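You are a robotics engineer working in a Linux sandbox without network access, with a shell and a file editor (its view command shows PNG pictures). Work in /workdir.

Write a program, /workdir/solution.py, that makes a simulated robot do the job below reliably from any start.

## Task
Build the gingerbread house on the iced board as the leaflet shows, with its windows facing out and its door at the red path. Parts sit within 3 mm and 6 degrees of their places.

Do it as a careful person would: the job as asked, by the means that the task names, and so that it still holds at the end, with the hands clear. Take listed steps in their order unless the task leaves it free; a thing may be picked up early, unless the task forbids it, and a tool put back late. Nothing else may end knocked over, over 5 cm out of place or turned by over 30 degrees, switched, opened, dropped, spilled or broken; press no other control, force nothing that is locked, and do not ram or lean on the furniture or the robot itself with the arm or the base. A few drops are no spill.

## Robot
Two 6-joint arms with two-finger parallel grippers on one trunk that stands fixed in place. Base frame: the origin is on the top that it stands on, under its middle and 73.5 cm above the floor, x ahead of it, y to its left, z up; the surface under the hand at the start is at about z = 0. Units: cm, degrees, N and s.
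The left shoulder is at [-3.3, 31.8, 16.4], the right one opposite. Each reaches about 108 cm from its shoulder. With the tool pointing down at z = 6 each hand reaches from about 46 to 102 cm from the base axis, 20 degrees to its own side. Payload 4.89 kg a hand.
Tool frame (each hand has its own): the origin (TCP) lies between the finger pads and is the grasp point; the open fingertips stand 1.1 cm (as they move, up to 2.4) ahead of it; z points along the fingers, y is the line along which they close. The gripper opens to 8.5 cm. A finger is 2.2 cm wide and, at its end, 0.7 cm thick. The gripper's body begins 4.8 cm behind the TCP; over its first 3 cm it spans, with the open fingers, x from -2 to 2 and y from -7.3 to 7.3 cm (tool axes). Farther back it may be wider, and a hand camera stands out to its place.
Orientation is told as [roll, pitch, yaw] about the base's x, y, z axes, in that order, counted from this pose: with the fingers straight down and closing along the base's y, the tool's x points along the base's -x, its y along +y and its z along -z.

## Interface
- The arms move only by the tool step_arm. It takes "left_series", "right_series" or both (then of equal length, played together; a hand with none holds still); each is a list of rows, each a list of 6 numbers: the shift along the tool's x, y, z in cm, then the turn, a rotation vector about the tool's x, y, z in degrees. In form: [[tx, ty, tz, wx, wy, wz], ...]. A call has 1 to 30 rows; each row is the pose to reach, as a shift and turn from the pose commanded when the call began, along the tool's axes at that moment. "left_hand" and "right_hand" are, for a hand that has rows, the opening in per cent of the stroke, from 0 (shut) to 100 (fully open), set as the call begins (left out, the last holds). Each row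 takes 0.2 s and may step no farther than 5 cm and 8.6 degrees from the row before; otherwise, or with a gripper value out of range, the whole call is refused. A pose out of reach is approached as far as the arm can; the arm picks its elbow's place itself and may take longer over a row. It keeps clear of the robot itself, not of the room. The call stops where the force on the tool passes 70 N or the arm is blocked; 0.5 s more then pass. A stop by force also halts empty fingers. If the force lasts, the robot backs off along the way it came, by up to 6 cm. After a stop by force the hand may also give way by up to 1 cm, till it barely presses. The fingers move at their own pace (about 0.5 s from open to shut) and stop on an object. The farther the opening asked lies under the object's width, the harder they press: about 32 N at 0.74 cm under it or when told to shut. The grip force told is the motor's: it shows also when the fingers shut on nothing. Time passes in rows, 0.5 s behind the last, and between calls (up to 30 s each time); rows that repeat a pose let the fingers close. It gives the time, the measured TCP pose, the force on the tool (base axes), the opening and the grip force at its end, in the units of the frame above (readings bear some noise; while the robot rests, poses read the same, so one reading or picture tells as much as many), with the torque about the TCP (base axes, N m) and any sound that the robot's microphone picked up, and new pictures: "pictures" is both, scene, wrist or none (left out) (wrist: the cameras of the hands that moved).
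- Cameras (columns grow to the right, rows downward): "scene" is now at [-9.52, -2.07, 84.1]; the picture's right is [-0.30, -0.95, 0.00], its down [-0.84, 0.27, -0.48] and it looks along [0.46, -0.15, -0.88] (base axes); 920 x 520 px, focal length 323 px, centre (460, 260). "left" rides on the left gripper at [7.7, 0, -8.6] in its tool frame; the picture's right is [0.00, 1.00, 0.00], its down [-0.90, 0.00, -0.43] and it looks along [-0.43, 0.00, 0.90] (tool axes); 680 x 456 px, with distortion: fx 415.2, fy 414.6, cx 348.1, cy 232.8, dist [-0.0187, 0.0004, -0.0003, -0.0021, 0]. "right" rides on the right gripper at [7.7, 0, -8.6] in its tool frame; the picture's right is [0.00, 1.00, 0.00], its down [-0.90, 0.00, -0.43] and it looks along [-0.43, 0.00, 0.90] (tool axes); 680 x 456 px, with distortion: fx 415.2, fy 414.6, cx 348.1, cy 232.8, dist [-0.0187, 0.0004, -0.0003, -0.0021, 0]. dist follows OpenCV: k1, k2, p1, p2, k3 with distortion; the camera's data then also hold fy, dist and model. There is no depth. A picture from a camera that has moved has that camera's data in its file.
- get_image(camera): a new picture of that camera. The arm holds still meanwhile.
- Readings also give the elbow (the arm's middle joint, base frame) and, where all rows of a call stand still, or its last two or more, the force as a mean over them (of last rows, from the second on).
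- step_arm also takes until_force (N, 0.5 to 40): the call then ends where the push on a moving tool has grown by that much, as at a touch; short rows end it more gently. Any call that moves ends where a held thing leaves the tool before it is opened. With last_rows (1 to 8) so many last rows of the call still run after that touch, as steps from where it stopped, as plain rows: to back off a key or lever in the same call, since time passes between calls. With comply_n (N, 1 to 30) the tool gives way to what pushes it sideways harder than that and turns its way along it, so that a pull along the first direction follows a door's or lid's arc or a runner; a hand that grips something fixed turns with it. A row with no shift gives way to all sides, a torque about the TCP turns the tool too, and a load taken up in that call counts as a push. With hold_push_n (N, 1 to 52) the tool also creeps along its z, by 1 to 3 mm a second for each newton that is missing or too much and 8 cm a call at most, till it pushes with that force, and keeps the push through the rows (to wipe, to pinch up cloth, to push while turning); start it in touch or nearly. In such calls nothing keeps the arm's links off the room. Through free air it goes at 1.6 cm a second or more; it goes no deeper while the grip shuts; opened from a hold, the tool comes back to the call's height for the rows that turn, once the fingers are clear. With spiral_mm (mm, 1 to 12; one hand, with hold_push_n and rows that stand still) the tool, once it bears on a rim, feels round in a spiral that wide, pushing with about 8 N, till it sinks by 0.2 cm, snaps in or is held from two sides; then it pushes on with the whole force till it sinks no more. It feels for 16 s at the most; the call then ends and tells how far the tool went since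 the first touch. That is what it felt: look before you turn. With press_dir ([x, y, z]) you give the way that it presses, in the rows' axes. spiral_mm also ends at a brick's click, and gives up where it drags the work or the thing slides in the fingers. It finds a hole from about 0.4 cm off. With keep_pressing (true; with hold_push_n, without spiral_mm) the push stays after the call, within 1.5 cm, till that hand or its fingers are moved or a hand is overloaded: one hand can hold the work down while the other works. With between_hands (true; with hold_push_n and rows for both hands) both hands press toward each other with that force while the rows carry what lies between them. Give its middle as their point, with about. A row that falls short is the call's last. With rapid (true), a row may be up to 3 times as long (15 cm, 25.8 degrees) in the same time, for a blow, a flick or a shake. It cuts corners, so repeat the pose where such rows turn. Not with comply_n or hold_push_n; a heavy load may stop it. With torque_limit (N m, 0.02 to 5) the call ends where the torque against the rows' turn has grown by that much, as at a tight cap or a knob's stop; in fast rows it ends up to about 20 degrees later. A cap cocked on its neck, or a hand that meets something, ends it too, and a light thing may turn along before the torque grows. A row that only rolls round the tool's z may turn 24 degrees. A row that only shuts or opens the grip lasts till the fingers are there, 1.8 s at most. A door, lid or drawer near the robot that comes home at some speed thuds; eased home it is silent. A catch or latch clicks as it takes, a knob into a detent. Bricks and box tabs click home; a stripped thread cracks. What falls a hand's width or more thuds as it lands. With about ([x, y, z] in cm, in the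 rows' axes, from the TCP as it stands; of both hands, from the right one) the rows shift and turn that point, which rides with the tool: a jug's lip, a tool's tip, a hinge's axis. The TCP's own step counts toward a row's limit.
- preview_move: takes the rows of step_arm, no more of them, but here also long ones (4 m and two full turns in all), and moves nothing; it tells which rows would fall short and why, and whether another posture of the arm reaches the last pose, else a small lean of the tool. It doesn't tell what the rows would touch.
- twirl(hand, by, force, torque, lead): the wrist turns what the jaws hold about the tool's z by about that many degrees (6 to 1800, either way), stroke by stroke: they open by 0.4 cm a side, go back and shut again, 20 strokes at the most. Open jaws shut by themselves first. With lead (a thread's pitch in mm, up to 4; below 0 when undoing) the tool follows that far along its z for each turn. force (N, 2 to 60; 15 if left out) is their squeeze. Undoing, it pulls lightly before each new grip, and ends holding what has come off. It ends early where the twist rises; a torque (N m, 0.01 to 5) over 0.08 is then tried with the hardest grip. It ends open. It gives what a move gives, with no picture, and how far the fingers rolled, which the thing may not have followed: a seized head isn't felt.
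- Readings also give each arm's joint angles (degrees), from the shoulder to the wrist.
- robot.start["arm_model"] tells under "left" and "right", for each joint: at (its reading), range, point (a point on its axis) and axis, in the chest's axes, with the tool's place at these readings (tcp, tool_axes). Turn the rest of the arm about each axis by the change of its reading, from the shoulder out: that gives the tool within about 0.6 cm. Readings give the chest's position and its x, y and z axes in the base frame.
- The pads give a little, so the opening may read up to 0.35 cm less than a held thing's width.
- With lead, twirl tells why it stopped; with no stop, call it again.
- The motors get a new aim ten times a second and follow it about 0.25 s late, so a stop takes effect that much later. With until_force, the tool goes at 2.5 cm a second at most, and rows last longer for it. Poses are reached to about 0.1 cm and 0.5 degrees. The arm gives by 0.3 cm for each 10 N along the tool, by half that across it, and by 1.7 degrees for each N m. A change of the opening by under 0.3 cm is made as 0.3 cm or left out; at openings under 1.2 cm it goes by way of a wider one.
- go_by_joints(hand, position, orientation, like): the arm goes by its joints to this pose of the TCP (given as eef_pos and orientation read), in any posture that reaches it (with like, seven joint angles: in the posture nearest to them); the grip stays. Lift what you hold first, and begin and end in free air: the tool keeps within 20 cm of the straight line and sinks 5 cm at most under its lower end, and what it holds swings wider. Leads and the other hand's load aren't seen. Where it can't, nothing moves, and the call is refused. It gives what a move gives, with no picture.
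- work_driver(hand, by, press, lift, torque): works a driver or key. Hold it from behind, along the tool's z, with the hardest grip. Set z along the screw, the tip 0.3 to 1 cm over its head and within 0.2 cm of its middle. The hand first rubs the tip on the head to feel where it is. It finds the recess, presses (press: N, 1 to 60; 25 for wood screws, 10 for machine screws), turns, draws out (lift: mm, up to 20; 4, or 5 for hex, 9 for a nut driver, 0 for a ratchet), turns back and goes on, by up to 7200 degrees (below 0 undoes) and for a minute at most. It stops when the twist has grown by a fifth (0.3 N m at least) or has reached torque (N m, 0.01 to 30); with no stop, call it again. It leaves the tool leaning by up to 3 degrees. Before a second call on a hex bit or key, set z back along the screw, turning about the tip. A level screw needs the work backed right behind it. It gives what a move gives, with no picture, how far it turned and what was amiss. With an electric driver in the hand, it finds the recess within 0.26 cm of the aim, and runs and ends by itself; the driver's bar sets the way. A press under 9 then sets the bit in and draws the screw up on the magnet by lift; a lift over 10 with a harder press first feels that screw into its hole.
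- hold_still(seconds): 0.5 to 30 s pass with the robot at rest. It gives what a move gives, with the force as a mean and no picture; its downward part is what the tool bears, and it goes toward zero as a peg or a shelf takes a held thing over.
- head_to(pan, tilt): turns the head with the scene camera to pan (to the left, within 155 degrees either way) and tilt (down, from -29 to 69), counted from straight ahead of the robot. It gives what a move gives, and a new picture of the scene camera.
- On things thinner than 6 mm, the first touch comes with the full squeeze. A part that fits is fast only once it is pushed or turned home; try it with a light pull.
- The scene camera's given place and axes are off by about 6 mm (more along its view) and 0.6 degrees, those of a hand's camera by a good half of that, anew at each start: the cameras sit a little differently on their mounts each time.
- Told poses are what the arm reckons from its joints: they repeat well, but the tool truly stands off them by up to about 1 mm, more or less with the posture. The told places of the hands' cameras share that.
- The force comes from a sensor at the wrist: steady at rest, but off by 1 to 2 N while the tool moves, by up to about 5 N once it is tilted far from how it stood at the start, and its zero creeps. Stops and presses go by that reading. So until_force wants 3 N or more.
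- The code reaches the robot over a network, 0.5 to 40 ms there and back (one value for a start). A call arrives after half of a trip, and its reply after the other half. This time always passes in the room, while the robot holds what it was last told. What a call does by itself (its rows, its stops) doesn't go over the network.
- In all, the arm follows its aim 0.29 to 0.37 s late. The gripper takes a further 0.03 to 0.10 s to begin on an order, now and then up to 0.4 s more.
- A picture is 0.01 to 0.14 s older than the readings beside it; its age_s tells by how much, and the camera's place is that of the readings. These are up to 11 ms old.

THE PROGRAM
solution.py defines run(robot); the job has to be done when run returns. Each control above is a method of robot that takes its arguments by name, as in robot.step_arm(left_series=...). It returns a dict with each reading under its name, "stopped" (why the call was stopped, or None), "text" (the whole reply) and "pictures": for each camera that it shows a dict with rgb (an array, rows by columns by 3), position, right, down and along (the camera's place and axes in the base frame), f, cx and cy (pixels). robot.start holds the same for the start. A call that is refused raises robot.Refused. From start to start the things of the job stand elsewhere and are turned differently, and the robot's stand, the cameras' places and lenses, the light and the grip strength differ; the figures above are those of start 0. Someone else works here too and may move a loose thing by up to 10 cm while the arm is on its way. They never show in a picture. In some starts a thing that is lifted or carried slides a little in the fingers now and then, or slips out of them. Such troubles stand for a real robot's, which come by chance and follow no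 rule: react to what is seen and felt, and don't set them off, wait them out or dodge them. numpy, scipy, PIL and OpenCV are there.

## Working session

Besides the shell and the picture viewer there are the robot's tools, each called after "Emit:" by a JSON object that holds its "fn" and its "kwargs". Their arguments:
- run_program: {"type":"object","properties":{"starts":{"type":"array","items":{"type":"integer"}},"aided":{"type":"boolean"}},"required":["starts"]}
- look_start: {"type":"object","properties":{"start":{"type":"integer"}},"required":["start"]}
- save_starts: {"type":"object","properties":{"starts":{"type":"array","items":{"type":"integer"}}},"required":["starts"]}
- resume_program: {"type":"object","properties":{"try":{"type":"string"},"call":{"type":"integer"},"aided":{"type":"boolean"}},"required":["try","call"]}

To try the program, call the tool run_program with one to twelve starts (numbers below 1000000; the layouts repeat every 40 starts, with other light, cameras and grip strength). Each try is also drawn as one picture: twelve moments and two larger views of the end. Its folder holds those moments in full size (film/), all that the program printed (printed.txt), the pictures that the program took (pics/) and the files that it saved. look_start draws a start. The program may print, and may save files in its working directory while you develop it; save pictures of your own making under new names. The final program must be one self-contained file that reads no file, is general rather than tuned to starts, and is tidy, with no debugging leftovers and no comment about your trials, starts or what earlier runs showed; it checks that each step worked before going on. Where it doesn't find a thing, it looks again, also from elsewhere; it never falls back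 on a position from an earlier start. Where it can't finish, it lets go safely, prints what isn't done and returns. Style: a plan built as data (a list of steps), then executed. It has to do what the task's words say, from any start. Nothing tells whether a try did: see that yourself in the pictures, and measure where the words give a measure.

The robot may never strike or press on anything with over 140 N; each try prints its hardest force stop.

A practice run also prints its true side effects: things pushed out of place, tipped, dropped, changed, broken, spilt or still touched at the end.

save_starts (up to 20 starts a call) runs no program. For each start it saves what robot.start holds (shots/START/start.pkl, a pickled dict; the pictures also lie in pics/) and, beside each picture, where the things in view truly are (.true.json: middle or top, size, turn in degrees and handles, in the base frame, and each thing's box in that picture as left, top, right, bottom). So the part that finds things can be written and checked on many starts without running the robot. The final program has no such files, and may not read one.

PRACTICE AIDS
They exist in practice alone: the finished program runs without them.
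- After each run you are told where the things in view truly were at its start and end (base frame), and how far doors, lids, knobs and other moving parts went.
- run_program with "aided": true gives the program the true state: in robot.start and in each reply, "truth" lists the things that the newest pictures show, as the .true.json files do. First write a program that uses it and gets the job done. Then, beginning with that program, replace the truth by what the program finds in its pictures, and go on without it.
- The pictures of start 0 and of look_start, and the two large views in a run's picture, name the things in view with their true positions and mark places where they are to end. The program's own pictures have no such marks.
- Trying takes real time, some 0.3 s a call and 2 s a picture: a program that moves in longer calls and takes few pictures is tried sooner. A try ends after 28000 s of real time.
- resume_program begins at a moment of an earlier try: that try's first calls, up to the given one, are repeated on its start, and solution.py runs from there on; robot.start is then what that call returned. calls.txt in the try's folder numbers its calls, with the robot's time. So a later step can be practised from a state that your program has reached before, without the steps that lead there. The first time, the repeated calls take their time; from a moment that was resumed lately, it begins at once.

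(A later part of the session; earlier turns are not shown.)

```bash
cd /workdir && cat src/d_motion.py src/e_plan.py
```

```text
# ------------------------------------------------------- arms and free space

JOINT_LIMITS = np.array([[-170, -95, 14, -66, 12, -175], [170, 112, 164, 273, 168, 175]])
PARKED = {"left": (0, -15, 90, 75, 90, 0), "right": (-160, -10, 90, 80, 90, 0)}
STROKE = 8.48
MAST = np.vstack([np.linspace((0, 0, 10, 2.2), (-16, 0, 80, 2.2), 30), np.linspace((-10, 0, 9, 3), (5.5, 0, 9, 3), 7),
                  [(0, 0, 0, 5.8), (0, 0, 4, 5.3)]])


def hand_balls(width):
    """Balls (x, y, z, radius) in the tool's frame that hold the gripper and its camera."""
    tip, pad = fingertip(width), width / 2
    top = [np.interp(width, [0, 2.1, 4.2, 8.5], values) for values in ([5.8, 6.15, 6.4, 6.5], [-6.35, -6.95, -7.5, -8.9])]
    finger = [(x, pad + 0.35, tip - back, 0.37) for x in (-0.74, 0.74) for back in (0.37, 1.2, 2.4)]
    finger += [(0, pad + 0.7, tip - back, 0.7) for back in (1.2, 2.4, 3.6)]
    finger += [(x, *knuckle, 0.65) for x in (-1.2, 0, 1.2) for knuckle in np.linspace((pad + 2.75, tip - 5), top, 6)]
    body = [(0, y, -7, 2.1) for y in (-2.2, 0, 2.2)] + [(0, 0, -12.5, 4.3), (0, 0, -17, 4.6)]
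    body += [(-4.1, y, z, 1.8) for y in (-0.7, 0.7) for z in (-9.6, -11.3)] + [(5.2, 0, -11.5, 1), (7.9, 0, -10, 2)]
    return np.array(finger + [(x, -y, z, radius) for x, y, z, radius in finger] + body)


def load_balls(shape, place):
    """Balls in the tool's frame over a held thing."""
    points = [apply(place @ frame, list(product(*(np.linspace(a, b, int((b - a) / 3) + 2) for a, b in zip(low, high)))))
              for low, high, frame in shape.blocks]
    return np.c_[np.vstack(points), np.full(sum(map(len, points)), 0.1)]


def carried(tools, balls):
    """Balls of the tool's frame in the base frame, for each pose of the tool."""
    places = balls[:, :3] @ tools[:, :3, :3].transpose(0, 2, 1) + tools[:, None, :3, 3]
    return np.concatenate([places, np.broadcast_to(balls[:, 3:], (*places.shape[:2], 1))], 2)


def ball_gap(balls, others):
    """For each pose, the least gap between two sets of balls."""
    first, second = balls[..., :3], np.swapaxes(others[..., :3], -1, -2)
    squares = (first ** 2).sum(-1)[..., None] - 2 * first @ second + (second ** 2).sum(-2)[..., None, :]
    return (np.sqrt(np.abs(squares)) - balls[..., 3:] - others[..., None, :, 3]).min((1, 2))


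def block_gap(balls, blocks):
    """For each pose, the least gap between balls and any of the blocks; the table may be grazed."""
    gap = 4 * (balls[..., 2] - balls[..., 3]).min(1)
    for low, high, frame in blocks:
        points = apply(inverse(frame), balls[..., :3])
        out = np.maximum(low - points, points - high)
        distance = np.sqrt((np.maximum(out, 0) ** 2).sum(2)) + np.minimum(out.max(2), 0)
        gap = np.minimum(gap, (distance - balls[..., 3]).min(1))
    return gap


def span(change):
    """How large a change of the joint angles is; the outer joints count for less."""
    return np.abs(change * np.array([1, 1, 1, 0.6, 0.5, 0.3])).max(-1)


class Linkage:
    """One arm's geometry, with the elbow up."""

    def __init__(self, side):
        self.sign = 1 if side == "right" else -1
        self.shoulder = np.array([6, -42 * self.sign, 16.39])

    def chain(self, joints):
        """For rows of joint angles: the tool's poses, the sideways axis, the elbow and the wrist's joints."""
        swing, lift, bend, nod, lean, roll = np.radians(np.atleast_2d(joints)).T[..., None]
        ahead = np.cos(swing) * X + self.sign * np.sin(swing) * Y
        aside = self.sign * np.cross(Z, ahead)
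        pitch = lift + bend - nod
        out = ahead * np.cos(pitch) - Z * np.sin(pitch)
        tool_z = aside * np.cos(lean) - (Z * np.cos(pitch) + ahead * np.sin(pitch)) * np.sin(lean)
        tool_x = -out * np.cos(roll) - self.sign * np.cross(tool_z, out) * np.sin(roll)
        elbow = self.shoulder + 42.5 * (ahead * np.sin(lift) + Z * np.cos(lift))
        first = elbow + 39.2 * (ahead * np.sin(lift + bend) + Z * np.cos(lift + bend))
        second = first + 13.4 * aside
        third = second + 10 * out
        tools = np.tile(np.eye(4), (len(out), 1, 1))
        tools[:, :3] = np.stack([tool_x, np.cross(tool_z, tool_x), tool_z, third + 24.2 * tool_z], 2)
        return tools, aside, elbow, first, second, third

    def joints(self, tools):
        """The joint angles for poses of the tool; not a number where a pose is out of reach."""
        tools = np.reshape(tools, (-1, 4, 4))
        tool_x, tool_z = tools[:, :3, 0], tools[:, :3, 2]
        wrist = tools[:, :3, 3] - 24.2 * tool_z - self.shoulder
        with np.errstate(invalid="ignore"):
            swing = self.sign * np.arctan2(wrist[:, 1], wrist[:, 0]) - np.arcsin(13.4 / np.hypot(*wrist.T[:2]))
            swing = (swing + np.pi) % (2 * np.pi) - np.pi
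            ahead = np.cos(swing)[:, None] * X + self.sign * np.sin(swing)[:, None] * Y
            lean = np.arccos(np.clip(self.sign * (np.cross(Z, ahead) * tool_z).sum(1), -1, 1))
            pitch = np.arctan2(-(tool_z * ahead).sum(1), -tool_z[:, 2])
            out = ahead * np.cos(pitch)[:, None] - Z * np.sin(pitch)[:, None]
            far, high = ((wrist - 10 * out) * ahead).sum(1), (wrist - 10 * out)[:, 2]
            bend = np.arccos((far ** 2 + high ** 2 - 42.5 ** 2 - 39.2 ** 2) / (2 * 42.5 * 39.2))
            lift = np.arctan2(far, high) - np.arctan2(39.2 * np.sin(bend), 42.5 + 39.2 * np.cos(bend))
            roll = np.arctan2(-self.sign * (np.cross(tool_z, out) * tool_x).sum(1), -(out * tool_x).sum(1))
        return np.degrees([swing, lift, bend, lift + bend - pitch, lean, roll]).T

    def balls(self, joints):
        """The tool's poses, and balls over the arm: base and upper arm, forearm, wrist."""
        tools, aside, elbow, first, second, third = self.chain(joints)

        def limb(start, end, radius, count):
            places = np.linspace(start, end, count, axis=1)
            return np.concatenate([places, np.full((*places.shape[:2], 1), radius)], 2)

        shoulder = np.broadcast_to(self.shoulder, elbow.shape)
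        upper = [limb(shoulder - 14 * Z, shoulder + Z, 6.8, 4), limb(shoulder + 5 * aside, shoulder + 15 * aside, 6.5, 3),
                 limb(shoulder + 13.8 * aside, elbow + 13.8 * aside, 5.5, 10), limb(elbow + 15 * aside, elbow, 6.3, 4)]
        wrist = [limb(first - aside, second, 4.4, 5), limb(second, third, 4.4, 3),
                 limb(third - tools[:, :3, 2], third + 4 * tools[:, :3, 2], 4.4, 2)]
        return tools, np.hstack(upper), limb(elbow + 0.7 * aside, first + 0.7 * aside, 4.4, 10), np.hstack(wrist)


class Space:
    """Tells how freely one arm stands among blocks and the rest of the robot."""

    def __init__(self, linkage, blocks, rest):
        self.linkage, self.blocks, self.rest = linkage, blocks, rest

    def gap(self, joints, width, load=None):
        """For each row of joint angles, the room left round the hand; links and joints keep a reserve."""
        joints = np.atleast_2d(joints)
        gaps = np.minimum(joints - JOINT_LIMITS[0], JOINT_LIMITS[1] - joints).min(1) / 3 - 0.7
        gaps[np.isnan(gaps)] = -99
        good = gaps > 0
        if good.any():
            tools, upper, fore, wrist = self.linkage.balls(joints[good])
            hand = carried(tools, hand_balls(width) if load is None else np.vstack([hand_balls(width), load]))
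            links = np.hstack([upper[:, 10:], fore, wrist])
            gaps[good] = np.min([gaps[good], block_gap(hand, self.blocks), block_gap(links, self.blocks) - 1,
                                 ball_gap(np.hstack([upper[:, 5:], fore, wrist, hand]), self.rest) - 1.4,
                                 ball_gap(np.hstack([wrist, hand]), upper[:, :15]) - 2.3,
                                 ball_gap(hand, fore) - 2.3], axis=0)
        return gaps

    def route(self, start, goal, width, load=None):
        """Joint angles to pass on a free way: straight, over things, or round them."""
        ends = np.array([start, goal])
        room = self.gap(ends, width, load)

        def passable(first, last):
            """The way has to keep well clear, less so just at its ends."""
            joints = np.linspace(first, last, int(span(last - first) / 1.2) + 2)
            wanted = np.minimum((room + 0.1 * span(joints[:, None] - ends)).min(1) - 0.15, 1.8)
            return all((self.gap(joints[some], width, load) >= wanted[some]).all()
                       for some in (slice(None, None, 7), slice(None)))

        if passable(start, goal):
            return [start, goal]
        tools, chance = self.linkage.chain(ends)[0], np.random.default_rng(0)
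        for height in tools[:, 2, 3].min() + np.array([3, 6, 10, 15, 22, 30, 38]):
            way = [start, *self.linkage.joints([shift(z=max(height - tool[2, 3], 0)) @ tool for tool in tools]), goal]
            if not np.isnan(way).any() and all(passable(*leg) for leg in zip(way, way[1:])):
                return way
        trees = [[[start]], [[goal]]]           # ways that grow from both ends till they meet
        for index in range(300):
            own, opposite = trees[index % 2], trees[1 - index % 2]
            way = own[chance.integers(len(own)) * (index % 6 > 1)]
            new = way[-1] + chance.uniform(5, 30) * chance.normal([0, -0.5, 0, -0.3, 0, 0], 0.7)
            if passable(way[-1], new):
                own.append(way + [new])
                for rest in sorted(opposite, key=lambda rest: span(rest[-1] - new))[:3]:
                    if passable(new, rest[-1]):
                        return (own[-1] + rest[::-1])[::1 - 2 * (index % 2)]
        raise Setback("found no free way for the arm")


class Arm:
    """Moves one arm and takes its camera's pictures."""

    def __init__(self, link, side):
        self.link, self.side, self.linkage = link, side, Linkage(side)
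        self.mount = inverse(self.tool) @ Picture(link.robot.start["pictures"][side]).camera
        self.calibrated = False
        self.table = (0, None)              # the most table that a picture has shown, and its tone

    def reading(self, name):
        return np.array(self.link.state[f"{self.side}_{name}"], float)

    @property
    def tool(self):
        turned = Rotation.from_euler("xyz", self.reading("orientation"), degrees=True)
        return pose(self.reading("eef_pos"), turned.as_matrix() @ DOWN)

    pose = tool                             # as the holder of a part

    @property
    def joints(self):
        return self.linkage.joints(self.tool)[0]

    @property
    def width(self):
        return float(self.reading("grip_width"))

    def body(self, joints):
        tools, *links = self.linkage.balls(joints)
        return np.hstack([*links, carried(tools, hand_balls(self.width))])[0]

    def follow(self, poses, width=None, look=False, **options):
        """Plays poses of the tool, one a row; tells whether it got through them."""
        poses = list(poses) + [poses[-1]] * (2 if look else 0)
        if width is not None:
            options[f"{self.side}_hand"] = float(np.clip(100 * width / STROKE, 0, 100))
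        while poses:
            back, rows = inverse(self.tool), []
            while poses and len(rows) < 30 and (not rows or np.linalg.norm(rows[-1][3:]) < 140):
                rows.append(to_row(back @ poses.pop(0)).tolist())
            options["pictures"] = "wrist" if look and not poses else "none"
            reply = self.link.call("step_arm", **{f"{self.side}_series": rows}, **options)
            if reply["stopped"] or "out of reach" in reply["text"]:
                return False
        return True

    def line(self, goal, step=4.0, start=None):
        start = self.tool if start is None else start
        row = to_row(inverse(start) @ goal)
        count = int(max(np.linalg.norm(row[:3]) / step, np.linalg.norm(row[3:]) / min(7, 4 * step))) + 1
        return [start @ from_row(row * (i + 1) / count) for i in range(count)]

    def sweep(self, stations, step=4.2):
        """Poses of the tool as the joints go evenly from station to station."""
        poses = []
        for first, last in zip(stations, stations[1:]):
            tools = self.linkage.chain(np.linspace(first, last, 40))[0]
            steps = np.array([apart(a, b) for a, b in zip(tools, tools[1:])]) / [step, 1.7 * step]
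            effort = np.r_[0, np.maximum(steps.max(1), np.abs(last - first).max() / 39 / 9 + 1e-9).cumsum()]
            shares = np.interp(np.linspace(0, effort[-1], int(effort[-1]) + 2)[1:], effort, np.linspace(0, 1, 40))
            poses += list(self.linkage.chain(first + np.r_[shares, 1][:, None] * (last - first))[0])
        return poses

    def grip(self, width, look=False):
        self.follow([self.tool] * 2, width, look)

    def picture(self):
        """What the hand's camera shows now."""
        if self.side not in self.link.state["pictures"]:
            self.link.call("step_arm", **{f"{self.side}_series": [[0.0] * 6] * 2}, pictures="wrist")
        picture = Picture(self.link.state["pictures"][self.side])
        self.table = max((picture.table, picture.tint), self.table, key=lambda seen: seen[0])
        picture.tool, picture.camera, picture.tint = self.tool, self.tool @ self.mount, self.table[1]
        picture.cover = [(finger_solids(self.width), self.tool)]
        return picture


class Link:
    """The robot and its latest reply."""

    def __init__(self, robot):
        self.robot, self.state = robot, robot.start

    def call(self, control, **arguments):
        try:
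            self.state = getattr(self.robot, control)(**arguments)
        except self.robot.Refused as refusal:
            raise Setback(f"the robot refused a move: {refusal}")
        return self.state


# ------------------------------------------------------------------ the plan

PINCH = 1.35                        # how far ahead of the TCP the pads take a part


@dataclass(eq=False)
class Kind:
    """How one kind of part is held."""
    name: str
    shape: Shape
    grasps: list                    # (cost, the tool's pose in the part's frame)
    thickness: float                # between the fingers
    squeezes: tuple                 # how far under that the fingers are sent, the gentlest first
    hold: float                     # the grip force that is enough
    rest: np.ndarray = None         # how it lies on the table, if it comes loose
    flat: bool = True               # the pads square it up


@dataclass
class Step:
    name: str
    kind: Kind
    seats: list                     # poses on the board, any of which will do
    depth: float                    # how far it slides in, along its own z


def grasps(pinches, yaws, tilts, floor=-9.0):
    """Ways to pinch a part, with the fingertips above the floor; upright ones and early pinches cost least."""
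    ways = []
    for (rank, pinch), yaw, tilt in product(enumerate(pinches), yaws, tilts):
        lowest = 1.1 * (np.cos(np.radians(tilt)) + abs(np.sin(np.radians(tilt))))
        place = shift(*pinch[:2], max(pinch[2], floor + lowest))
        ways.append((0.4 * rank + abs(tilt - tilts[0]) / 15,
                     place @ turn(Z, yaw) @ pose(axes=DOWN) @ turn(Y, tilt) @ shift(z=-PINCH)))
    return ways


def plate_kind(name, shape, pinches):
    return Kind(name, shape, grasps(pinches, (0, 180), TILTS), 0.6, (0.35, 0.6), 6)


def turns(place, step):
    return [place @ turn(Z, yaw) for yaw in range(0, 360, step)]


TILTS = (0, 15, -15, 30, -30, 45, -45)
WALLS = plate_kind("wall", WALL, [(0, 0, 4.9), (0, 0, 5.5), (2, 0, 4.9), (-2, 0, 4.9)])
BACKS = plate_kind("window gable", WINDOW_GABLE, [(0, 0, 7.2), (0, 0, 7.9)])
FRONTS = plate_kind("door gable", DOOR_GABLE, [(0, 0, 6.8), (0, 0, 7.6), (0, 0, 8.4)])
TREES = plate_kind("tree", TREE, [(0, 0, 3.8), (0, 0, 4.6)])
ROOFS = Kind("roof", ROOF, grasps([(KNOB, 0, 1.85)], range(0, 360, 15), TILTS[:5], 0.75), 1.56, (0.5, 0.8), 10,
             shift(), flat=False)
WAFERS = Kind("wafer", WAFER, grasps([(0, y, 1.35) for y in (0, 1.5, -1.5)], (90, -90), TILTS, 0.25), 2.2,
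              (0.08, 0.1, 0.12, 0.14, 0.16, 0.18), 1.2, shift())
CHIMNEYS = Kind("chimney", CHIMNEY, grasps([(0, 0, 1.95)], range(0, 360, 90), TILTS), 2.0, (0.24, 0.28, 0.32), 4,
                shift())
LYING = shift(z=1.1) @ turn(X, 95)
LOLLIPOPS = Kind("lollipop", LOLLIPOP,
                 [(cost, inverse(LYING) @ grasp) for cost, grasp in
                  grasps([(0, 0, 1.7)], [-90], (50, 60, 40, 30))
                  + grasps([(0, 0, 1.7)], (-120, -90, -60, 60, 90, 120), TILTS[:5])],
                 2.2, (0.6, 0.9), 10, LYING, flat=False)

GROUND = shift(z=FLOOR)
PLAN = [
    Step("left wall", WALLS, [GROUND @ shift(x=-3.6) @ turn(Z, -90)], 0.7),
    Step("right wall", WALLS, [GROUND @ shift(x=3.6) @ turn(Z, 90)], 0.7),
    Step("window gable", BACKS, [GROUND @ shift(y=4) @ turn(Z, 180)], 6.0),
    Step("door gable", FRONTS, [GROUND @ shift(y=-4)], 6.0),
    Step("left roof", ROOFS, [GROUND @ slope_frame(-1) @ shift(x=-KNOB)], 1.0),
    Step("right roof", ROOFS, [GROUND @ slope_frame(1) @ shift(x=-KNOB)], 1.0),
    Step("ridge wafer", WAFERS, turns(GROUND @ shift(z=9.55), 180), 2.75),
    Step("chimney", CHIMNEYS, [GROUND @ shift(0, 4, 11.05)], 1.25),
    Step("left tree", TREES, turns(GROUND @ shift(-9, -4.5), 180), 0.7),
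    Step("right tree", TREES, turns(GROUND @ shift(9, 3), 180), 0.7),
    Step("lollipop", LOLLIPOPS, turns(GROUND @ shift(8.5, -5.8, STICK), 15), 0.7),
]

# What the racks hold, and where.
SLOTS = {
    PLATE_RACK: [(kind, shift(0, y, 0.4)) for kind, y in zip((WALLS, WALLS, FRONTS, BACKS), (-9, -3, 3, 9))],
    TREE_RACK: [(TREES, shift(x, 0, 0.4)) for x in (0, -6.8)],
}

# Where the arms do not go before the bench has been seen.
UNSEEN_ROOM = [((-200, 52.5, 0), (200, 99, 200)), ((62, -200, 0), (99, 200, 200)),
               ((10, -200, 0), (62, 200, 15)), ((34, -200, 0), (62, 200, 28))]

# The bench as counted from the plate rack: the room's walls, the other set and its leaflet, and the kit's area.
KEEP_OUT = [((-200, -150, 0), (-86, 60, 200)), ((-200, 37, 0), (200, 60, 200)),
            ((-86, -22, 0), (-15, 37, 14.5)), ((-86, 13, 0), (-20, 37, 28))]
KIT_AREA = ((-12, -42), (62, 34))
```

```bash
cd /workdir && cat src/f_site.py
```

```text
# ------------------------------------------------------------------ the site

@dataclass(eq=False)
class Thing:
    shape: Shape
    place: np.ndarray               # its pose, counted from its holder's if it has one
    holder: object = None           # a rack, the board or an arm
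    kind: Kind = None

    @property
    def pose(self):
        return self.place if self.holder is None else self.holder.pose @ self.place

    @property
    def middle(self):
        return apply(self.pose, corners(self.shape)).mean(0)

    def around(self, reach):
        return Region(pose(self.middle), (-reach, -reach), (reach, reach))

    def put(self, place, holder):
        self.place, self.holder = place if holder is None else inverse(holder.pose) @ place, holder


class Site:
    """What is known of the things on the table."""

    def __init__(self):
        self.things, self.bench = [], None

    def all(self, shape):
        return [thing for thing in self.things if thing.shape is shape]

    def on(self, holder):
        return [thing for thing in self.things if thing.holder is holder]

    def whole(self, thing):
        return loaded(thing.shape, [(part.shape, part.place) for part in self.on(thing)])

    def scene(self, but=None):
        return [(thing.shape.solids, thing.pose) for thing in self.things
                if but is None or but not in (thing, thing.holder)]

    def blocks(self, but=None):
        """The room that everything else takes, with a reserve round what may have been moved."""
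        if self.bench is None:
            return [(np.array(low), np.array(high), np.eye(4)) for low, high in UNSEEN_ROOM]
        unknown = [] if self.all(LEAFLET) else [((-20, 8, 0), (70, 37, 28))]
        blocks = [(np.array(low), np.array(high), self.bench) for low, high in KEEP_OUT + unknown]
        for thing in self.things:
            if thing is not but:
                reserve = 1.0 if thing.shape is LEAFLET else 0.2 if thing.holder is None and thing.kind else 0.0
                blocks += [(low - reserve, high + reserve, thing.pose @ frame)
                           for low, high, frame in thing.shape.blocks]
        return blocks

    def area(self):
        return Region(self.bench, *KIT_AREA)

    def rests(self, shape):
        """The poses, at the origin, in which a thing may stand or lie on the table."""
        if shape is LEAFLET:
            return [turn(Z, heading(self.bench))]
        rest = next((step.kind.rest for step in PLAN if step.kind.shape is shape), np.eye(4))
        return [turn(Z, yaw) @ rest for yaw in np.arange(0, shape.period, 20)]

    def missing(self):
        """The shapes still to be found, the large ones first."""
        wanted = [PLATE_RACK, BOARD, LEAFLET, TREE_RACK]
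        wanted += [step.kind.shape for step in PLAN if step.kind.rest is not None]
        for thing in self.things:
            if thing.shape in wanted:
                wanted.remove(thing.shape)
        return wanted

    def spot(self, picture, shape, region):
        """The likeliest thing of this shape that is not yet known, and how well the picture bears it out."""
        whole = loaded(shape, [(kind.shape, slot) for kind, slot in SLOTS.get(shape, [])])
        place, mark = identify(picture, whole, self.rests(shape), region, self.scene())
        return Thing(shape, place, kind=next((step.kind for step in PLAN if step.kind.shape is shape), None)), mark

    def add(self, thing):
        self.things += [thing] + [Thing(kind.shape, slot, thing, kind) for kind, slot in SLOTS.get(thing.shape, [])]

    def measure(self, pictures, thing, doubt, slack):
        """The thing's pose as the pictures show it near where it should be, else None."""
        whole, others = self.whole(thing), self.scene(thing)
        place, fit = fit_pose(whole, pictures, thing.pose, doubt, slack, others)
        return place if fit.share > 0.42 else None

    def refind(self, picture, thing):
        """Follows a thing on the table to where the picture shows it; tells whether it does."""
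        tilt = 6 if thing.shape is LOLLIPOP else 0.2
        place = self.measure([picture], thing, (0.4, 0.4, 0.06, tilt, tilt, 3), 0.5)
        if place is None:
            place, mark = identify(picture, self.whole(thing), self.rests(thing.shape), thing.around(13), self.scene(thing))
            if mark < 0.38:
                return False
        thing.place = place
        return True
```

```bash
cd /workdir && cat src/g_builder.py; cat dev/tail.py; cat dev/tr.sh dev/mk.sh
```

```text
# -------------------------------------------------------- getting about, looking

class Scout:
    """Moves the arms about the site, one at a time, and finds what is on it."""

    def __init__(self, robot):
        self.link, self.site = Link(robot), Site()
        self.arms = [Arm(self.link, side) for side in ("left", "right")]

    @property
    def board(self):
        return self.site.all(BOARD)[0]

    def other(self, arm):
        return self.arms[arm is self.arms[0]]

    def load(self, arm):
        return next(iter(self.site.on(arm)), None)

    def space(self, arm, but=None, parked=True):
        """The arm's room, with the other arm parked or where it is."""
        other = self.other(arm)
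        body = other.body(PARKED[other.side] if parked else other.joints)
        return Space(arm.linkage, self.site.blocks(but), np.vstack([MAST, body]))

    def drive(self, arm, joints, width=None, look=False):
        part = self.load(arm)
        load = None if part is None else load_balls(part.shape, part.place)
        way = self.space(arm, part, parked=False).route(arm.joints, joints, max(arm.width, width or 0), load)
        if not arm.follow(arm.sweep(way), width, look):
            raise Setback(f"the {arm.side} arm was stopped on its way")

    def park(self, arm):
        if np.abs(arm.joints - PARKED[arm.side]).max() > 3:
            self.drive(arm, np.array(PARKED[arm.side], float))

    def travel(self, arm, tool, width=None):
        """Brings the tool there, with the other arm out of the way, and takes a picture."""
        self.park(self.other(arm))
        self.drive(arm, arm.linkage.joints(tool)[0], width, look=True)
        return arm.picture()

    def effort(self, arm, joints):
        """About how long it takes to get there, in tens of seconds."""
        other = self.other(arm)
        return (span(joints - arm.joints) + span(other.joints - PARKED[other.side])) / 200

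    def views(self, arm, spots, distance, tilts=(0, -20, 20)):
        """(effort, tool) for the free poses from which the arm's camera has one of the spots in its middle."""
        aim = pose(-apply(arm.mount, distance * Z))
        tools = np.array([pose(spot) @ turn(Z, yaw) @ pose(axes=DOWN) @ turn(Y, tilt) @ aim
                          for spot, yaw, tilt in product(spots, range(0, 360, 30), tilts)])
        joints = arm.linkage.joints(tools)
        free = self.space(arm).gap(joints, STROKE) > 2
        return list(zip(self.effort(arm, joints[free]), tools[free]))

    def sees(self, arm, tool, points, but=None):
        """Which of the points the camera would show, past the things and the robot."""
        camera, space = tool @ arm.mount, self.space(arm, but)
        ahead = apply(inverse(camera), points)
        seen = (np.abs(ahead[:, 0]) < 0.7 * ahead[:, 2]) & (np.abs(ahead[:, 1] / ahead[:, 2] + 0.15) < 0.3)
        if seen.any():
            sight = np.linspace(points[seen], np.broadcast_to(camera[:3, 3], points[seen].shape), 12, axis=1)[:, 1:-3]
            sight = np.concatenate([sight, np.zeros((*sight.shape[:2], 1))], 2)
            robot = np.vstack([space.rest, *(limb[0] for limb in arm.linkage.balls(arm.linkage.joints(tool))[1:3])])
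            seen[seen] = (ball_gap(sight, robot) > 1) & (block_gap(sight, space.blocks) > 0)
        return seen

    def look_at(self, thing, distance, arms=None, tilts=(0, -20, 20)):
        """A picture of the thing from the handiest place that shows it."""
        options = [(effort, arm, tool) for arm in arms or self.arms
                   for effort, tool in self.views(arm, [thing.middle], distance, tilts)]
        for _, arm, tool in sorted(options, key=lambda option: option[0]):
            if self.sees(arm, tool, thing.middle[None] + 2 * Z, thing)[0]:
                return self.travel(arm, tool, STROKE)
        raise Setback("found no place to look from")

    def scout(self, region, count=9):
        """Pictures of the region, each of what has been seen least so far."""
        cells = region.grid(4, 1.0)
        worth = np.ones(len(cells))
        for _ in range(count):
            options = [(effort, arm, tool) for arm in self.arms
                       for effort, tool in self.views(arm, region.grid(12), 42)]
            options = options[::len(options) // 150 + 1]
            if not options:
                return
            seen = [self.sees(arm, tool, cells) for _, arm, tool in options]
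            best = np.argmax([worth[shown].sum() / (2 + option[0]) for shown, option in zip(seen, options)])
            worth[seen[best]] *= 0.1
            yield self.travel(*options[best][1:], STROKE)

    def find_bench(self):
        """Clears the head's view and finds the plate rack, from which the bench is laid out."""
        for arm in self.arms:
            arm.follow(arm.line(shift(z=max(0, 42 - arm.tool[2, 3])) @ arm.tool))
        for arm in self.arms:
            self.park(arm)
        ahead = Region(np.eye(4), (10, -70), (62, 45))
        overviews = (Picture(self.link.call("head_to", pan=pan, tilt=tilt)["pictures"]["scene"])
                     for pan, tilt in ((-25, 58), (10, 50), (-55, 50)))
        for picture in chain(overviews, self.scout(ahead)):
            rack, mark = self.site.spot(picture, PLATE_RACK, ahead)
            if mark > 0.3:
                self.site.bench = rack.pose
                rack, mark = self.site.spot(self.look_at(rack, 40, tilts=(0, -20)), PLATE_RACK, rack.around(12))
            self.site.bench = None
            if mark > 0.38:
                self.site.bench = pose(rack.pose[:3, 3] * [1, 1, 0]) @ turn(Z, heading(rack.pose))
                return self.site.add(rack)
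        raise Setback("found no rack with the walls and gables")

    def take_stock(self):
        """Looks over the kit's area till everything is found."""
        pictures = self.scout(self.site.area())
        while self.site.missing():
            picture = next(pictures, None)
            if picture is None:
                raise Setback("did not find all of the kit")
            for shape in self.site.missing():
                thing, mark = self.site.spot(picture, shape, self.site.area())
                if 0.2 < mark < 0.45 and BOARD not in self.site.missing():
                    closer = self.look_at(thing, 40 if shape is LEAFLET else 26)
                    thing, mark = self.site.spot(closer, shape, thing.around(14))
                    mark += 0.07
                if mark >= 0.45:
                    self.site.add(thing)

    def calibrate(self, arm):
        """Finds how the camera truly sits on the hand, from varied views of the board or the plate rack."""
        for thing in (self.board, self.site.all(PLATE_RACK)[0]):
            spots = apply(thing.pose, np.c_[rectangle(4.5, 3.5), np.full(4, 2)])
            options = [tool for _, tool in sorted(self.views(arm, spots, 24), key=lambda view: view[0])]
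            if len(options) >= 12:
                break
        else:
            return
        tools = options[:1]
        while len(tools) < 6:
            tools.append(max(options, key=lambda tool: min(np.dot(apart(tool, old), [4, 1]) for old in tools)))
        tools.sort(key=lambda tool: arm.linkage.joints(tool)[0, 5] * np.sign(-arm.joints[5]))
        pictures = [self.travel(arm, tool, STROKE) for tool in tools]
        if not self.site.refind(pictures[-1], thing):
            raise Setback("lost sight of the board")
        flat = pose(thing.pose[:3, 3] * [1, 1, 0]) @ turn(Z, heading(thing.pose))
        fit = fit_views(self.site.whole(thing), pictures,
                        lambda row: [(flat @ from_row(row[:6]), each.tool @ arm.mount @ from_row(row[6:]))
                                     for each in pictures],
                        (1, 1, 0.06, 0.1, 0.1, 3, 0.4, 0.4, 0.4, 0.5, 0.5, 0.5), 1.0, self.site.scene(thing))
        if fit.share < 0.5:
            raise Setback("the views of the board disagree")
        thing.place, arm.mount = flat @ from_row(fit.values[:6]), arm.mount @ from_row(fit.values[6:])
        arm.calibrated = True


# ------------------------------------------------------------------ building

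@dataclass
class Move:
    """One way to carry a part to a new place."""
    cost: float
    arm: Arm
    part: Thing
    grasp: np.ndarray
    goal: np.ndarray


class Builder(Scout):
    BACK_OFF = 7.5                          # from a grasp to where the hand looks at it

    def costs(self, arm, part, place, way, depth):
        """For each grasp, how tight it is to take or leave the part there; it comes and goes along the way."""
        kind, space = part.kind, self.space(arm, part)
        tools = place @ np.array([grasp for _, grasp in kind.grasps])
        gaps, swing = np.full(len(tools), 9.0), 0
        stations = [(tools @ shift(z=-back), kind.thickness + 2) for back in np.linspace(0, self.BACK_OFF, 4)]
        stations += [(pose(out * way) @ tools, kind.thickness) for out in np.linspace(1, depth + 2, 3)]
        for poses, width in stations:
            good = gaps > 0
            if good.any():
                joints = arm.linkage.joints(poses)
                gaps[good] = np.minimum(gaps[good], space.gap(joints[good], width))
                swing = np.abs(joints - arm.linkage.joints(tools)).max(1)
                gaps[~(swing < 40)] = -1
        stretch = np.nan_to_num(np.maximum(0, 45 - arm.linkage.joints(tools)[:, 2]) / 15)
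        return np.where(gaps > 0, 3 * np.maximum(0, 1 - gaps) + stretch, np.inf)

    def best_move(self, part, start, goals, depth, arms):
        """The cheapest way to take the part from one pose to any of the goals, else None."""
        moves, lift = [], 0 if part.holder is None else 1.2
        for arm in arms:
            taking = self.costs(arm, part, start, Z, lift) + [cost for cost, _ in part.kind.grasps]
            for goal in goals if np.isfinite(taking).any() else ():
                costs = taking + self.costs(arm, part, goal, goal[:3, 2] if depth else Z, depth)
                for index in np.flatnonzero(np.isfinite(costs)):
                    grasp = part.kind.grasps[index][1]
                    first, last = arm.linkage.joints([start @ grasp, goal @ grasp])
                    effort = self.effort(arm, first) + np.abs(last - first).max() / 200
                    moves.append(Move(costs[index] + effort, arm, part, grasp, goal))
        return min(moves, key=lambda move: move.cost, default=None)

    def free_places(self, part, near):
        """Clear spots of the table to lay the part on, the nearest first."""
        spots = Region(self.site.bench, (-8, -36), (52, 10)).grid(3)
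        balls = np.c_[spots + Z * 8, np.zeros(len(spots))][:, None]
        reach = np.linalg.norm(corners(part.shape), axis=1).max()
        blocks = [(low - 9 * Z, high + 9 * Z, frame) for low, high, frame in self.site.blocks(part)]
        spots = spots[block_gap(balls, blocks) > reach + 2]
        spots = spots[ball_gap(np.c_[spots, np.zeros(len(spots))][:, None], self.space(self.arms[0]).rest) > reach + 6]
        return [pose(spot) for spot in spots[np.argsort(np.linalg.norm(spots - near, axis=1))]]

    def choose(self, step):
        """The next move toward this step: into the seat, or else to a spot from which that can be done."""
        parts = [part for part in self.site.all(step.kind.shape) if part.holder is not self.board]
        seats = [self.board.pose @ seat for seat in step.seats]
        sure = [arm for arm in self.arms if arm.calibrated]
        moves = [self.best_move(part, part.pose, seats, step.depth, sure) for part in parts]
        if any(moves):
            return min(filter(None, moves), key=lambda move: move.cost), True
        for part in parts if step.kind.rest is not None else ():
            for spot in self.free_places(part, (part.middle + self.board.middle) / 2)[:40:2]:
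                for place in (spot @ turn(Z, yaw) @ step.kind.rest for yaw in range(0, 360, 45)):
                    move = self.best_move(part, part.pose, [place], 0, self.arms)
                    if move and self.best_move(part, place, seats, step.depth, sure):
                        return move, False
        raise Setback(f"found no way to reach the {step.kind.name}")

    def sight(self, picture, part):
        """Brings the part's pose up to date; gives how far that changed it."""
        before = part.pose
        if part.holder is not None:
            self.site.refind(picture, part.holder)
            place = self.site.measure([picture], part, (0.15, 0.05, 0.02, 0.4, 0.1, 0.4), 0.25)
            if place is not None:
                part.put(place, part.holder)
        elif not self.site.refind(picture, part) and not self.site.refind(self.look_at(part, 32), part):
            self.site.things.remove(part)
            raise Setback(f"the {part.kind.name} is not where it was")
        if part.shape is LOLLIPOP:              # it looks alike all round its stick
            stick = part.pose[:3, 2]
            level = unit(np.cross(Z, stick))
            part.place = pose(part.pose[:3, 3], np.c_[level, np.cross(stick, level), stick])
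        return apart(before, part.pose)

    def take(self, move):
        """Closes in on the part, looking again at each stage, grips it and lifts it; False if it has moved."""
        arm, part, kind = move.arm, move.part, move.part.kind
        picture = self.travel(arm, part.pose @ move.grasp @ shift(z=-self.BACK_OFF), kind.thickness + 2)
        for back, leeway, pace in ((3.6, 1.5, 2.0), (0, 0.3, 0.4), (0, 0.4, 0.2)):
            if (np.array(self.sight(picture, part)) > (leeway, 10)).any():
                arm.follow(arm.line(arm.tool @ shift(z=-4), 2)) if back == 0 else None
                return False
            goal = part.pose @ move.grasp @ shift(z=-back)
            last = pace < 0.3
            if not arm.follow(arm.line(goal, pace), look=not last, **({} if back else {"until_force": 4})):
                arm.follow(arm.line(arm.tool @ shift(z=-5), 2))
                raise Setback(f"the hand touched something on its way to the {kind.name}")
            picture = None if last else arm.picture()
        for squeeze in kind.squeezes:
            arm.grip(max(kind.thickness + 0.4, 1.3))
            arm.grip(kind.thickness - squeeze)
            if arm.reading("finger_force") >= kind.hold:
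                break
        else:
            self.let_go(arm, kind)
            raise Setback(f"the fingers found no hold on the {kind.name}")
        off = to_row(inverse(arm.tool) @ part.pose @ move.grasp) * [1, 0, 1, not kind.flat, 1, not kind.flat]
        lift = 2.0 if part.holder is None else 3.2
        part.place, part.holder = from_row(off) @ inverse(move.grasp), arm
        arm.follow(arm.line(shift(z=lift) @ arm.tool, 0.6), look=True)
        self.check_hold(arm, part)
        return True

    def check_hold(self, arm, part):
        if arm.reading("finger_force") < 0.5 * part.kind.hold:
            raise Setback(f"the {part.kind.name} slipped out")

    def let_go(self, arm, kind):
        arm.grip(kind.thickness + 1.4)
        arm.follow(arm.line(arm.tool @ shift(z=-self.BACK_OFF), 1.5), look=True)

    def lower(self, arm, part, goal, way, heights, force):
        """Lowers the part through these heights over the goal, up to a touch; gives the height that is left."""
        arm.follow([pose(height * way) @ goal @ inverse(part.place) for height in heights], until_force=force)
        return (part.pose[:3, 3] - goal[:3, 3]) @ way

    def lay_down(self, arm, part, goal):
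        self.travel(arm, shift(z=2) @ goal @ inverse(part.place))
        self.lower(arm, part, goal, Z, np.r_[1.4, 0.9, np.arange(0.5, 0, -0.08)], 3)
        part.put(goal, None)
        self.let_go(arm, part.kind)

    def seat(self, arm, part, seat, depth):
        """Sets the held part into its seat on the board and lets go."""
        board = self.board
        picture = self.travel(arm, board.pose @ seat @ shift(z=depth + 1.2) @ inverse(part.place))
        self.check_hold(arm, part)
        seen = self.site.measure([picture], board, (0.15, 0.15, 0.06, 0.1, 0.1, 0.4), 0.3)
        if seen is None:
            raise Setback("the board is not where it was")
        creep = np.r_[np.arange(depth + 0.3, depth - 0.45, -0.06), np.arange(depth - 0.6, 1.1, -0.2),
                      np.arange(min(1.0, depth - 0.5), 0, -0.08), 0]
        for nudge in NUDGES:
            goal = seen @ seat @ shift(*nudge)
            arm.follow(arm.line(goal @ shift(z=depth + 0.4) @ inverse(part.place), 0.6))
            if self.lower(arm, part, goal, goal[:3, 2], creep, 3.5 if part.kind.hold < 5 else 6) < 0.2:
                part.put(board.pose @ seat, board)
                return self.let_go(arm, part.kind)
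            arm.follow(arm.line(goal @ shift(z=depth + 0.4) @ inverse(part.place), 0.5))
            self.check_hold(arm, part)
        raise Setback(f"the {part.kind.name} does not go in")

    def check_seated(self, part):
        picture = self.look_at(part, 22, tilts=(-20, -35))
        seen = self.site.measure([picture], self.board, (0.15, 0.15, 0.06, 0.1, 0.1, 0.4), 0.3)
        place = self.site.measure([picture], part, (0.2, 0.2, 0.2, 2, 2, 2), 0.4)

    def do(self, step):
        for _ in range(8):
            self.take_stock()
            move, final = self.choose(step)
            if not self.take(move):
                continue
            if not final:
                self.lay_down(move.arm, move.part, move.goal)
                continue
            self.seat(move.arm, move.part, inverse(self.board.pose) @ move.goal, step.depth)
            return self.check_seated(move.part)
        raise Setback("too many tries")


NUDGES = [(0, 0), (0.15, 0), (-0.15, 0), (0, 0.15), (0, -0.15), (0.3, 0), (-0.3, 0), (0, 0.3), (0, -0.3)]


def run(robot):
    builder = Builder(robot)
    builder.find_bench()
    builder.take_stock()
    for arm in sorted(builder.arms, key=lambda arm: builder.effort(arm, arm.joints)):
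        builder.calibrate(arm)
    for step in PLAN:
        builder.do(step)
    for arm in builder.arms:
        builder.park(arm)


# ---- dev logging
import pickle, time, traceback, io
np.set_printoptions(precision=2, suppress=True, linewidth=200)
LOG, TXT, CALLS, B = [], [], [0], []
NAME = {WALL: 'gingerbread wall', BOARD: 'iced stone board', DOOR_GABLE: 'door gable', WINDOW_GABLE: 'window gable', ROOF: 'gingerbread roof',
        WAFER: 'pink ridge wafer', CHIMNEY: 'red chimney', TREE: 'biscuit tree', LOLLIPOP: 'orange lollipop', LEAFLET: 'gingerbread leaflet',
        PLATE_RACK: 'plate rack', TREE_RACK: 'tree rack'}
STACK = []
def note(*a, loud=False):
    s = f"[{CALLS[0]} {B[0].link.state['clock']:.0f}s] " + ' '.join(str(x) for x in a); TXT.append('  ' * len(STACK) + s)
    if loud: print(s)
def brief(x):
    if isinstance(x, np.ndarray) and x.shape == (4, 4): return f"<{x[0,3]:.2f},{x[1,3]:.2f},{x[2,3]:.2f} h{heading(x):.1f} t{np.degrees(np.arccos(np.clip(abs(x[2,2]),0,1))):.1f}>"
    if isinstance(x, Thing): return NAME[x.shape]
    if isinstance(x, Shape): return NAME.get(x, 'whole')
    if isinstance(x, Arm): return x.side
    if isinstance(x, (Kind, Step)): return x.name
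    if isinstance(x, Move): return f"Move({x.cost:.2f} {x.arm.side} {brief(x.part)} {brief(x.part.pose)} grasp{brief(x.grasp)} to{brief(x.goal)})"
    if isinstance(x, Fit): return f"Fit({x.values} share {x.share:.2f} n{x.count})"
    if isinstance(x, (Picture, Region)): return ''
    if isinstance(x, (tuple, list)): return '(' + ' '.join(brief(y) for y in x) + ')' if len(x) < 7 else '..'
    if isinstance(x, np.ndarray) and x.size > 8: return '..'
    if isinstance(x, float): return f'{x:.2f}'
    return str(x)
def trace(owner, name, head=True, nargs=9):
    g = globals(); f = g[name] if owner is None else getattr(owner, name)
    def w(*a, **k):
        args = ' '.join(brief(x) for x in a[0 if owner is None else 1:][:nargs]); t = time.process_time()
        if head: note(name, args)
        STACK.append(name)
        try: r = f(*a, **k)
        except Setback as e:
            STACK.pop()
            if not getattr(e, 'told', 0): e.told = 1; note('SETBACK in', name, e, loud=True)
            raise
        STACK.pop()
        if r is not None or not head: note(name, '' if head else args, '->', brief(r), f'cpu{time.process_time()-t:.1f}' if time.process_time() - t > 1 else '')
        return r
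    g.__setitem__(name, w) if owner is None else setattr(owner, name, w)
for n in ('find_bench', 'calibrate', 'look_at'): trace(Scout, n)
for n in [k for k in vars(Builder) if callable(getattr(Builder, k)) and k not in ('costs', 'best_move', 'free_places', 'lower', 'choose')]: trace(Builder, n)
for n in ('lower', 'choose'): trace(Builder, n, False)
trace(None, 'identify', False, 2); trace(None, 'fit_views', False, 1); trace(Site, 'measure', False, 2)
_fv = fit_views; _raw = _fv.__closure__[[c for c in _fv.__code__.co_freevars].index('f')].cell_contents
def fit_views(*a, **k): return (_raw if STACK and STACK[-1] == 'identify' else _fv)(*a, **k)
_call = Link.call
def call(self, control, **k):
    r = _call(self, control, **k); CALLS[0] += 1; b = B[0]
    side = 'left' if 'left_series' in k else 'right' if 'right_series' in k else None
    if side and (r['stopped'] or 'out of reach' in r['text'] or 'until_force' in k or side + '_hand' in k and len(k[side + '_series']) <= 2):
        note('  .', side, 'w', r[side + '_grip_width'], 'f', r[side + '_finger_force'], 'F', r[side + '_contact_force'], 'z', r[side + '_eef_pos'][2], (r['stopped'] or '')[:70], 'OUT OF REACH' if 'out of reach' in r['text'] else '')
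    for line in r['text'].split('\n'):
        if 'sound' in line.lower() or 'heard' in line.lower(): note('  SOUND', line[:100])
    st = {n: v for n, v in r.items() if n != 'pictures'}
    LOG.append(dict(call=CALLS[0], stack=list(STACK), side=side, args={n: v for n, v in k.items() if 'series' not in n}, state=st,
                    pics={c: {n: (v if n != 'rgb' else cv2.imencode('.png', np.asarray(v))[1]) for n, v in p.items()} for c, p in r['pictures'].items()},
                    mounts={a.side: a.mount for a in b.arms}, tints={a.side: a.table[1] for a in b.arms}, bench=b.site.bench,
                    things=[(NAME[t.shape], t.pose, t.holder.side if isinstance(t.holder, Arm) else NAME[t.holder.shape] if t.holder else None) for t in b.site.things]))
    if r.get('truth') and side:
        T = r['truth']['things'] if isinstance(r['truth'], dict) else r['truth']
        for part in b.site.on([a for a in b.arms if a.side == side][0]):
            c = corners(part.shape); mid = apply(part.pose, (c.min(0) + c.max(0)) / 2)
            near = [t for t in T if t['name'] == NAME[part.shape]]
            if near:
                t = min(near, key=lambda t: np.linalg.norm(t['centre'] - mid))
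                note('  TRUE held off (tool)', (t['centre'] - mid) @ part.holder.tool[:3, :3], 'yaw', t['yaw'], 'tilt', t['tilt'], 'vs', brief(part.pose))
    return r
Link.call = call
_init = Scout.__init__
def init(self, robot): B[:] = [self]; _init(self, robot)
Scout.__init__ = init
_run = run
def run(robot):
    try: _run(robot)
    except Exception as e: print(traceback.format_exc()[-500:] if not isinstance(e, Setback) else '')
    finally:
        print('calls', CALLS[0], 'clock', B[0].link.state['clock'], 'cpu', round(time.process_time()))
        open('trace.txt', 'w').write('\n'.join(TXT)); pickle.dump(LOG, open('log.pkl', 'wb'))
#!/bin/sh
# trace without the routine lines
grep -v -E "sight  ->|look_at|check_hold|\] take  ->|\] take Move|measure \(\) plate rack|\] sight  [a-z]|identify .*None|\] let_go|f 0\.[01] F" runs/$1/trace.txt | sed -e 's/^ *//' -e 's/fit_views whole -> //' -e 's/gingerbread //g' -e 's/measure () //' | cut -c1-${2:-170}
#!/bin/sh
cd /workdir; cat src/*.py "$@" > solution.py && python -c "import solution" && wc -l solution.py
```

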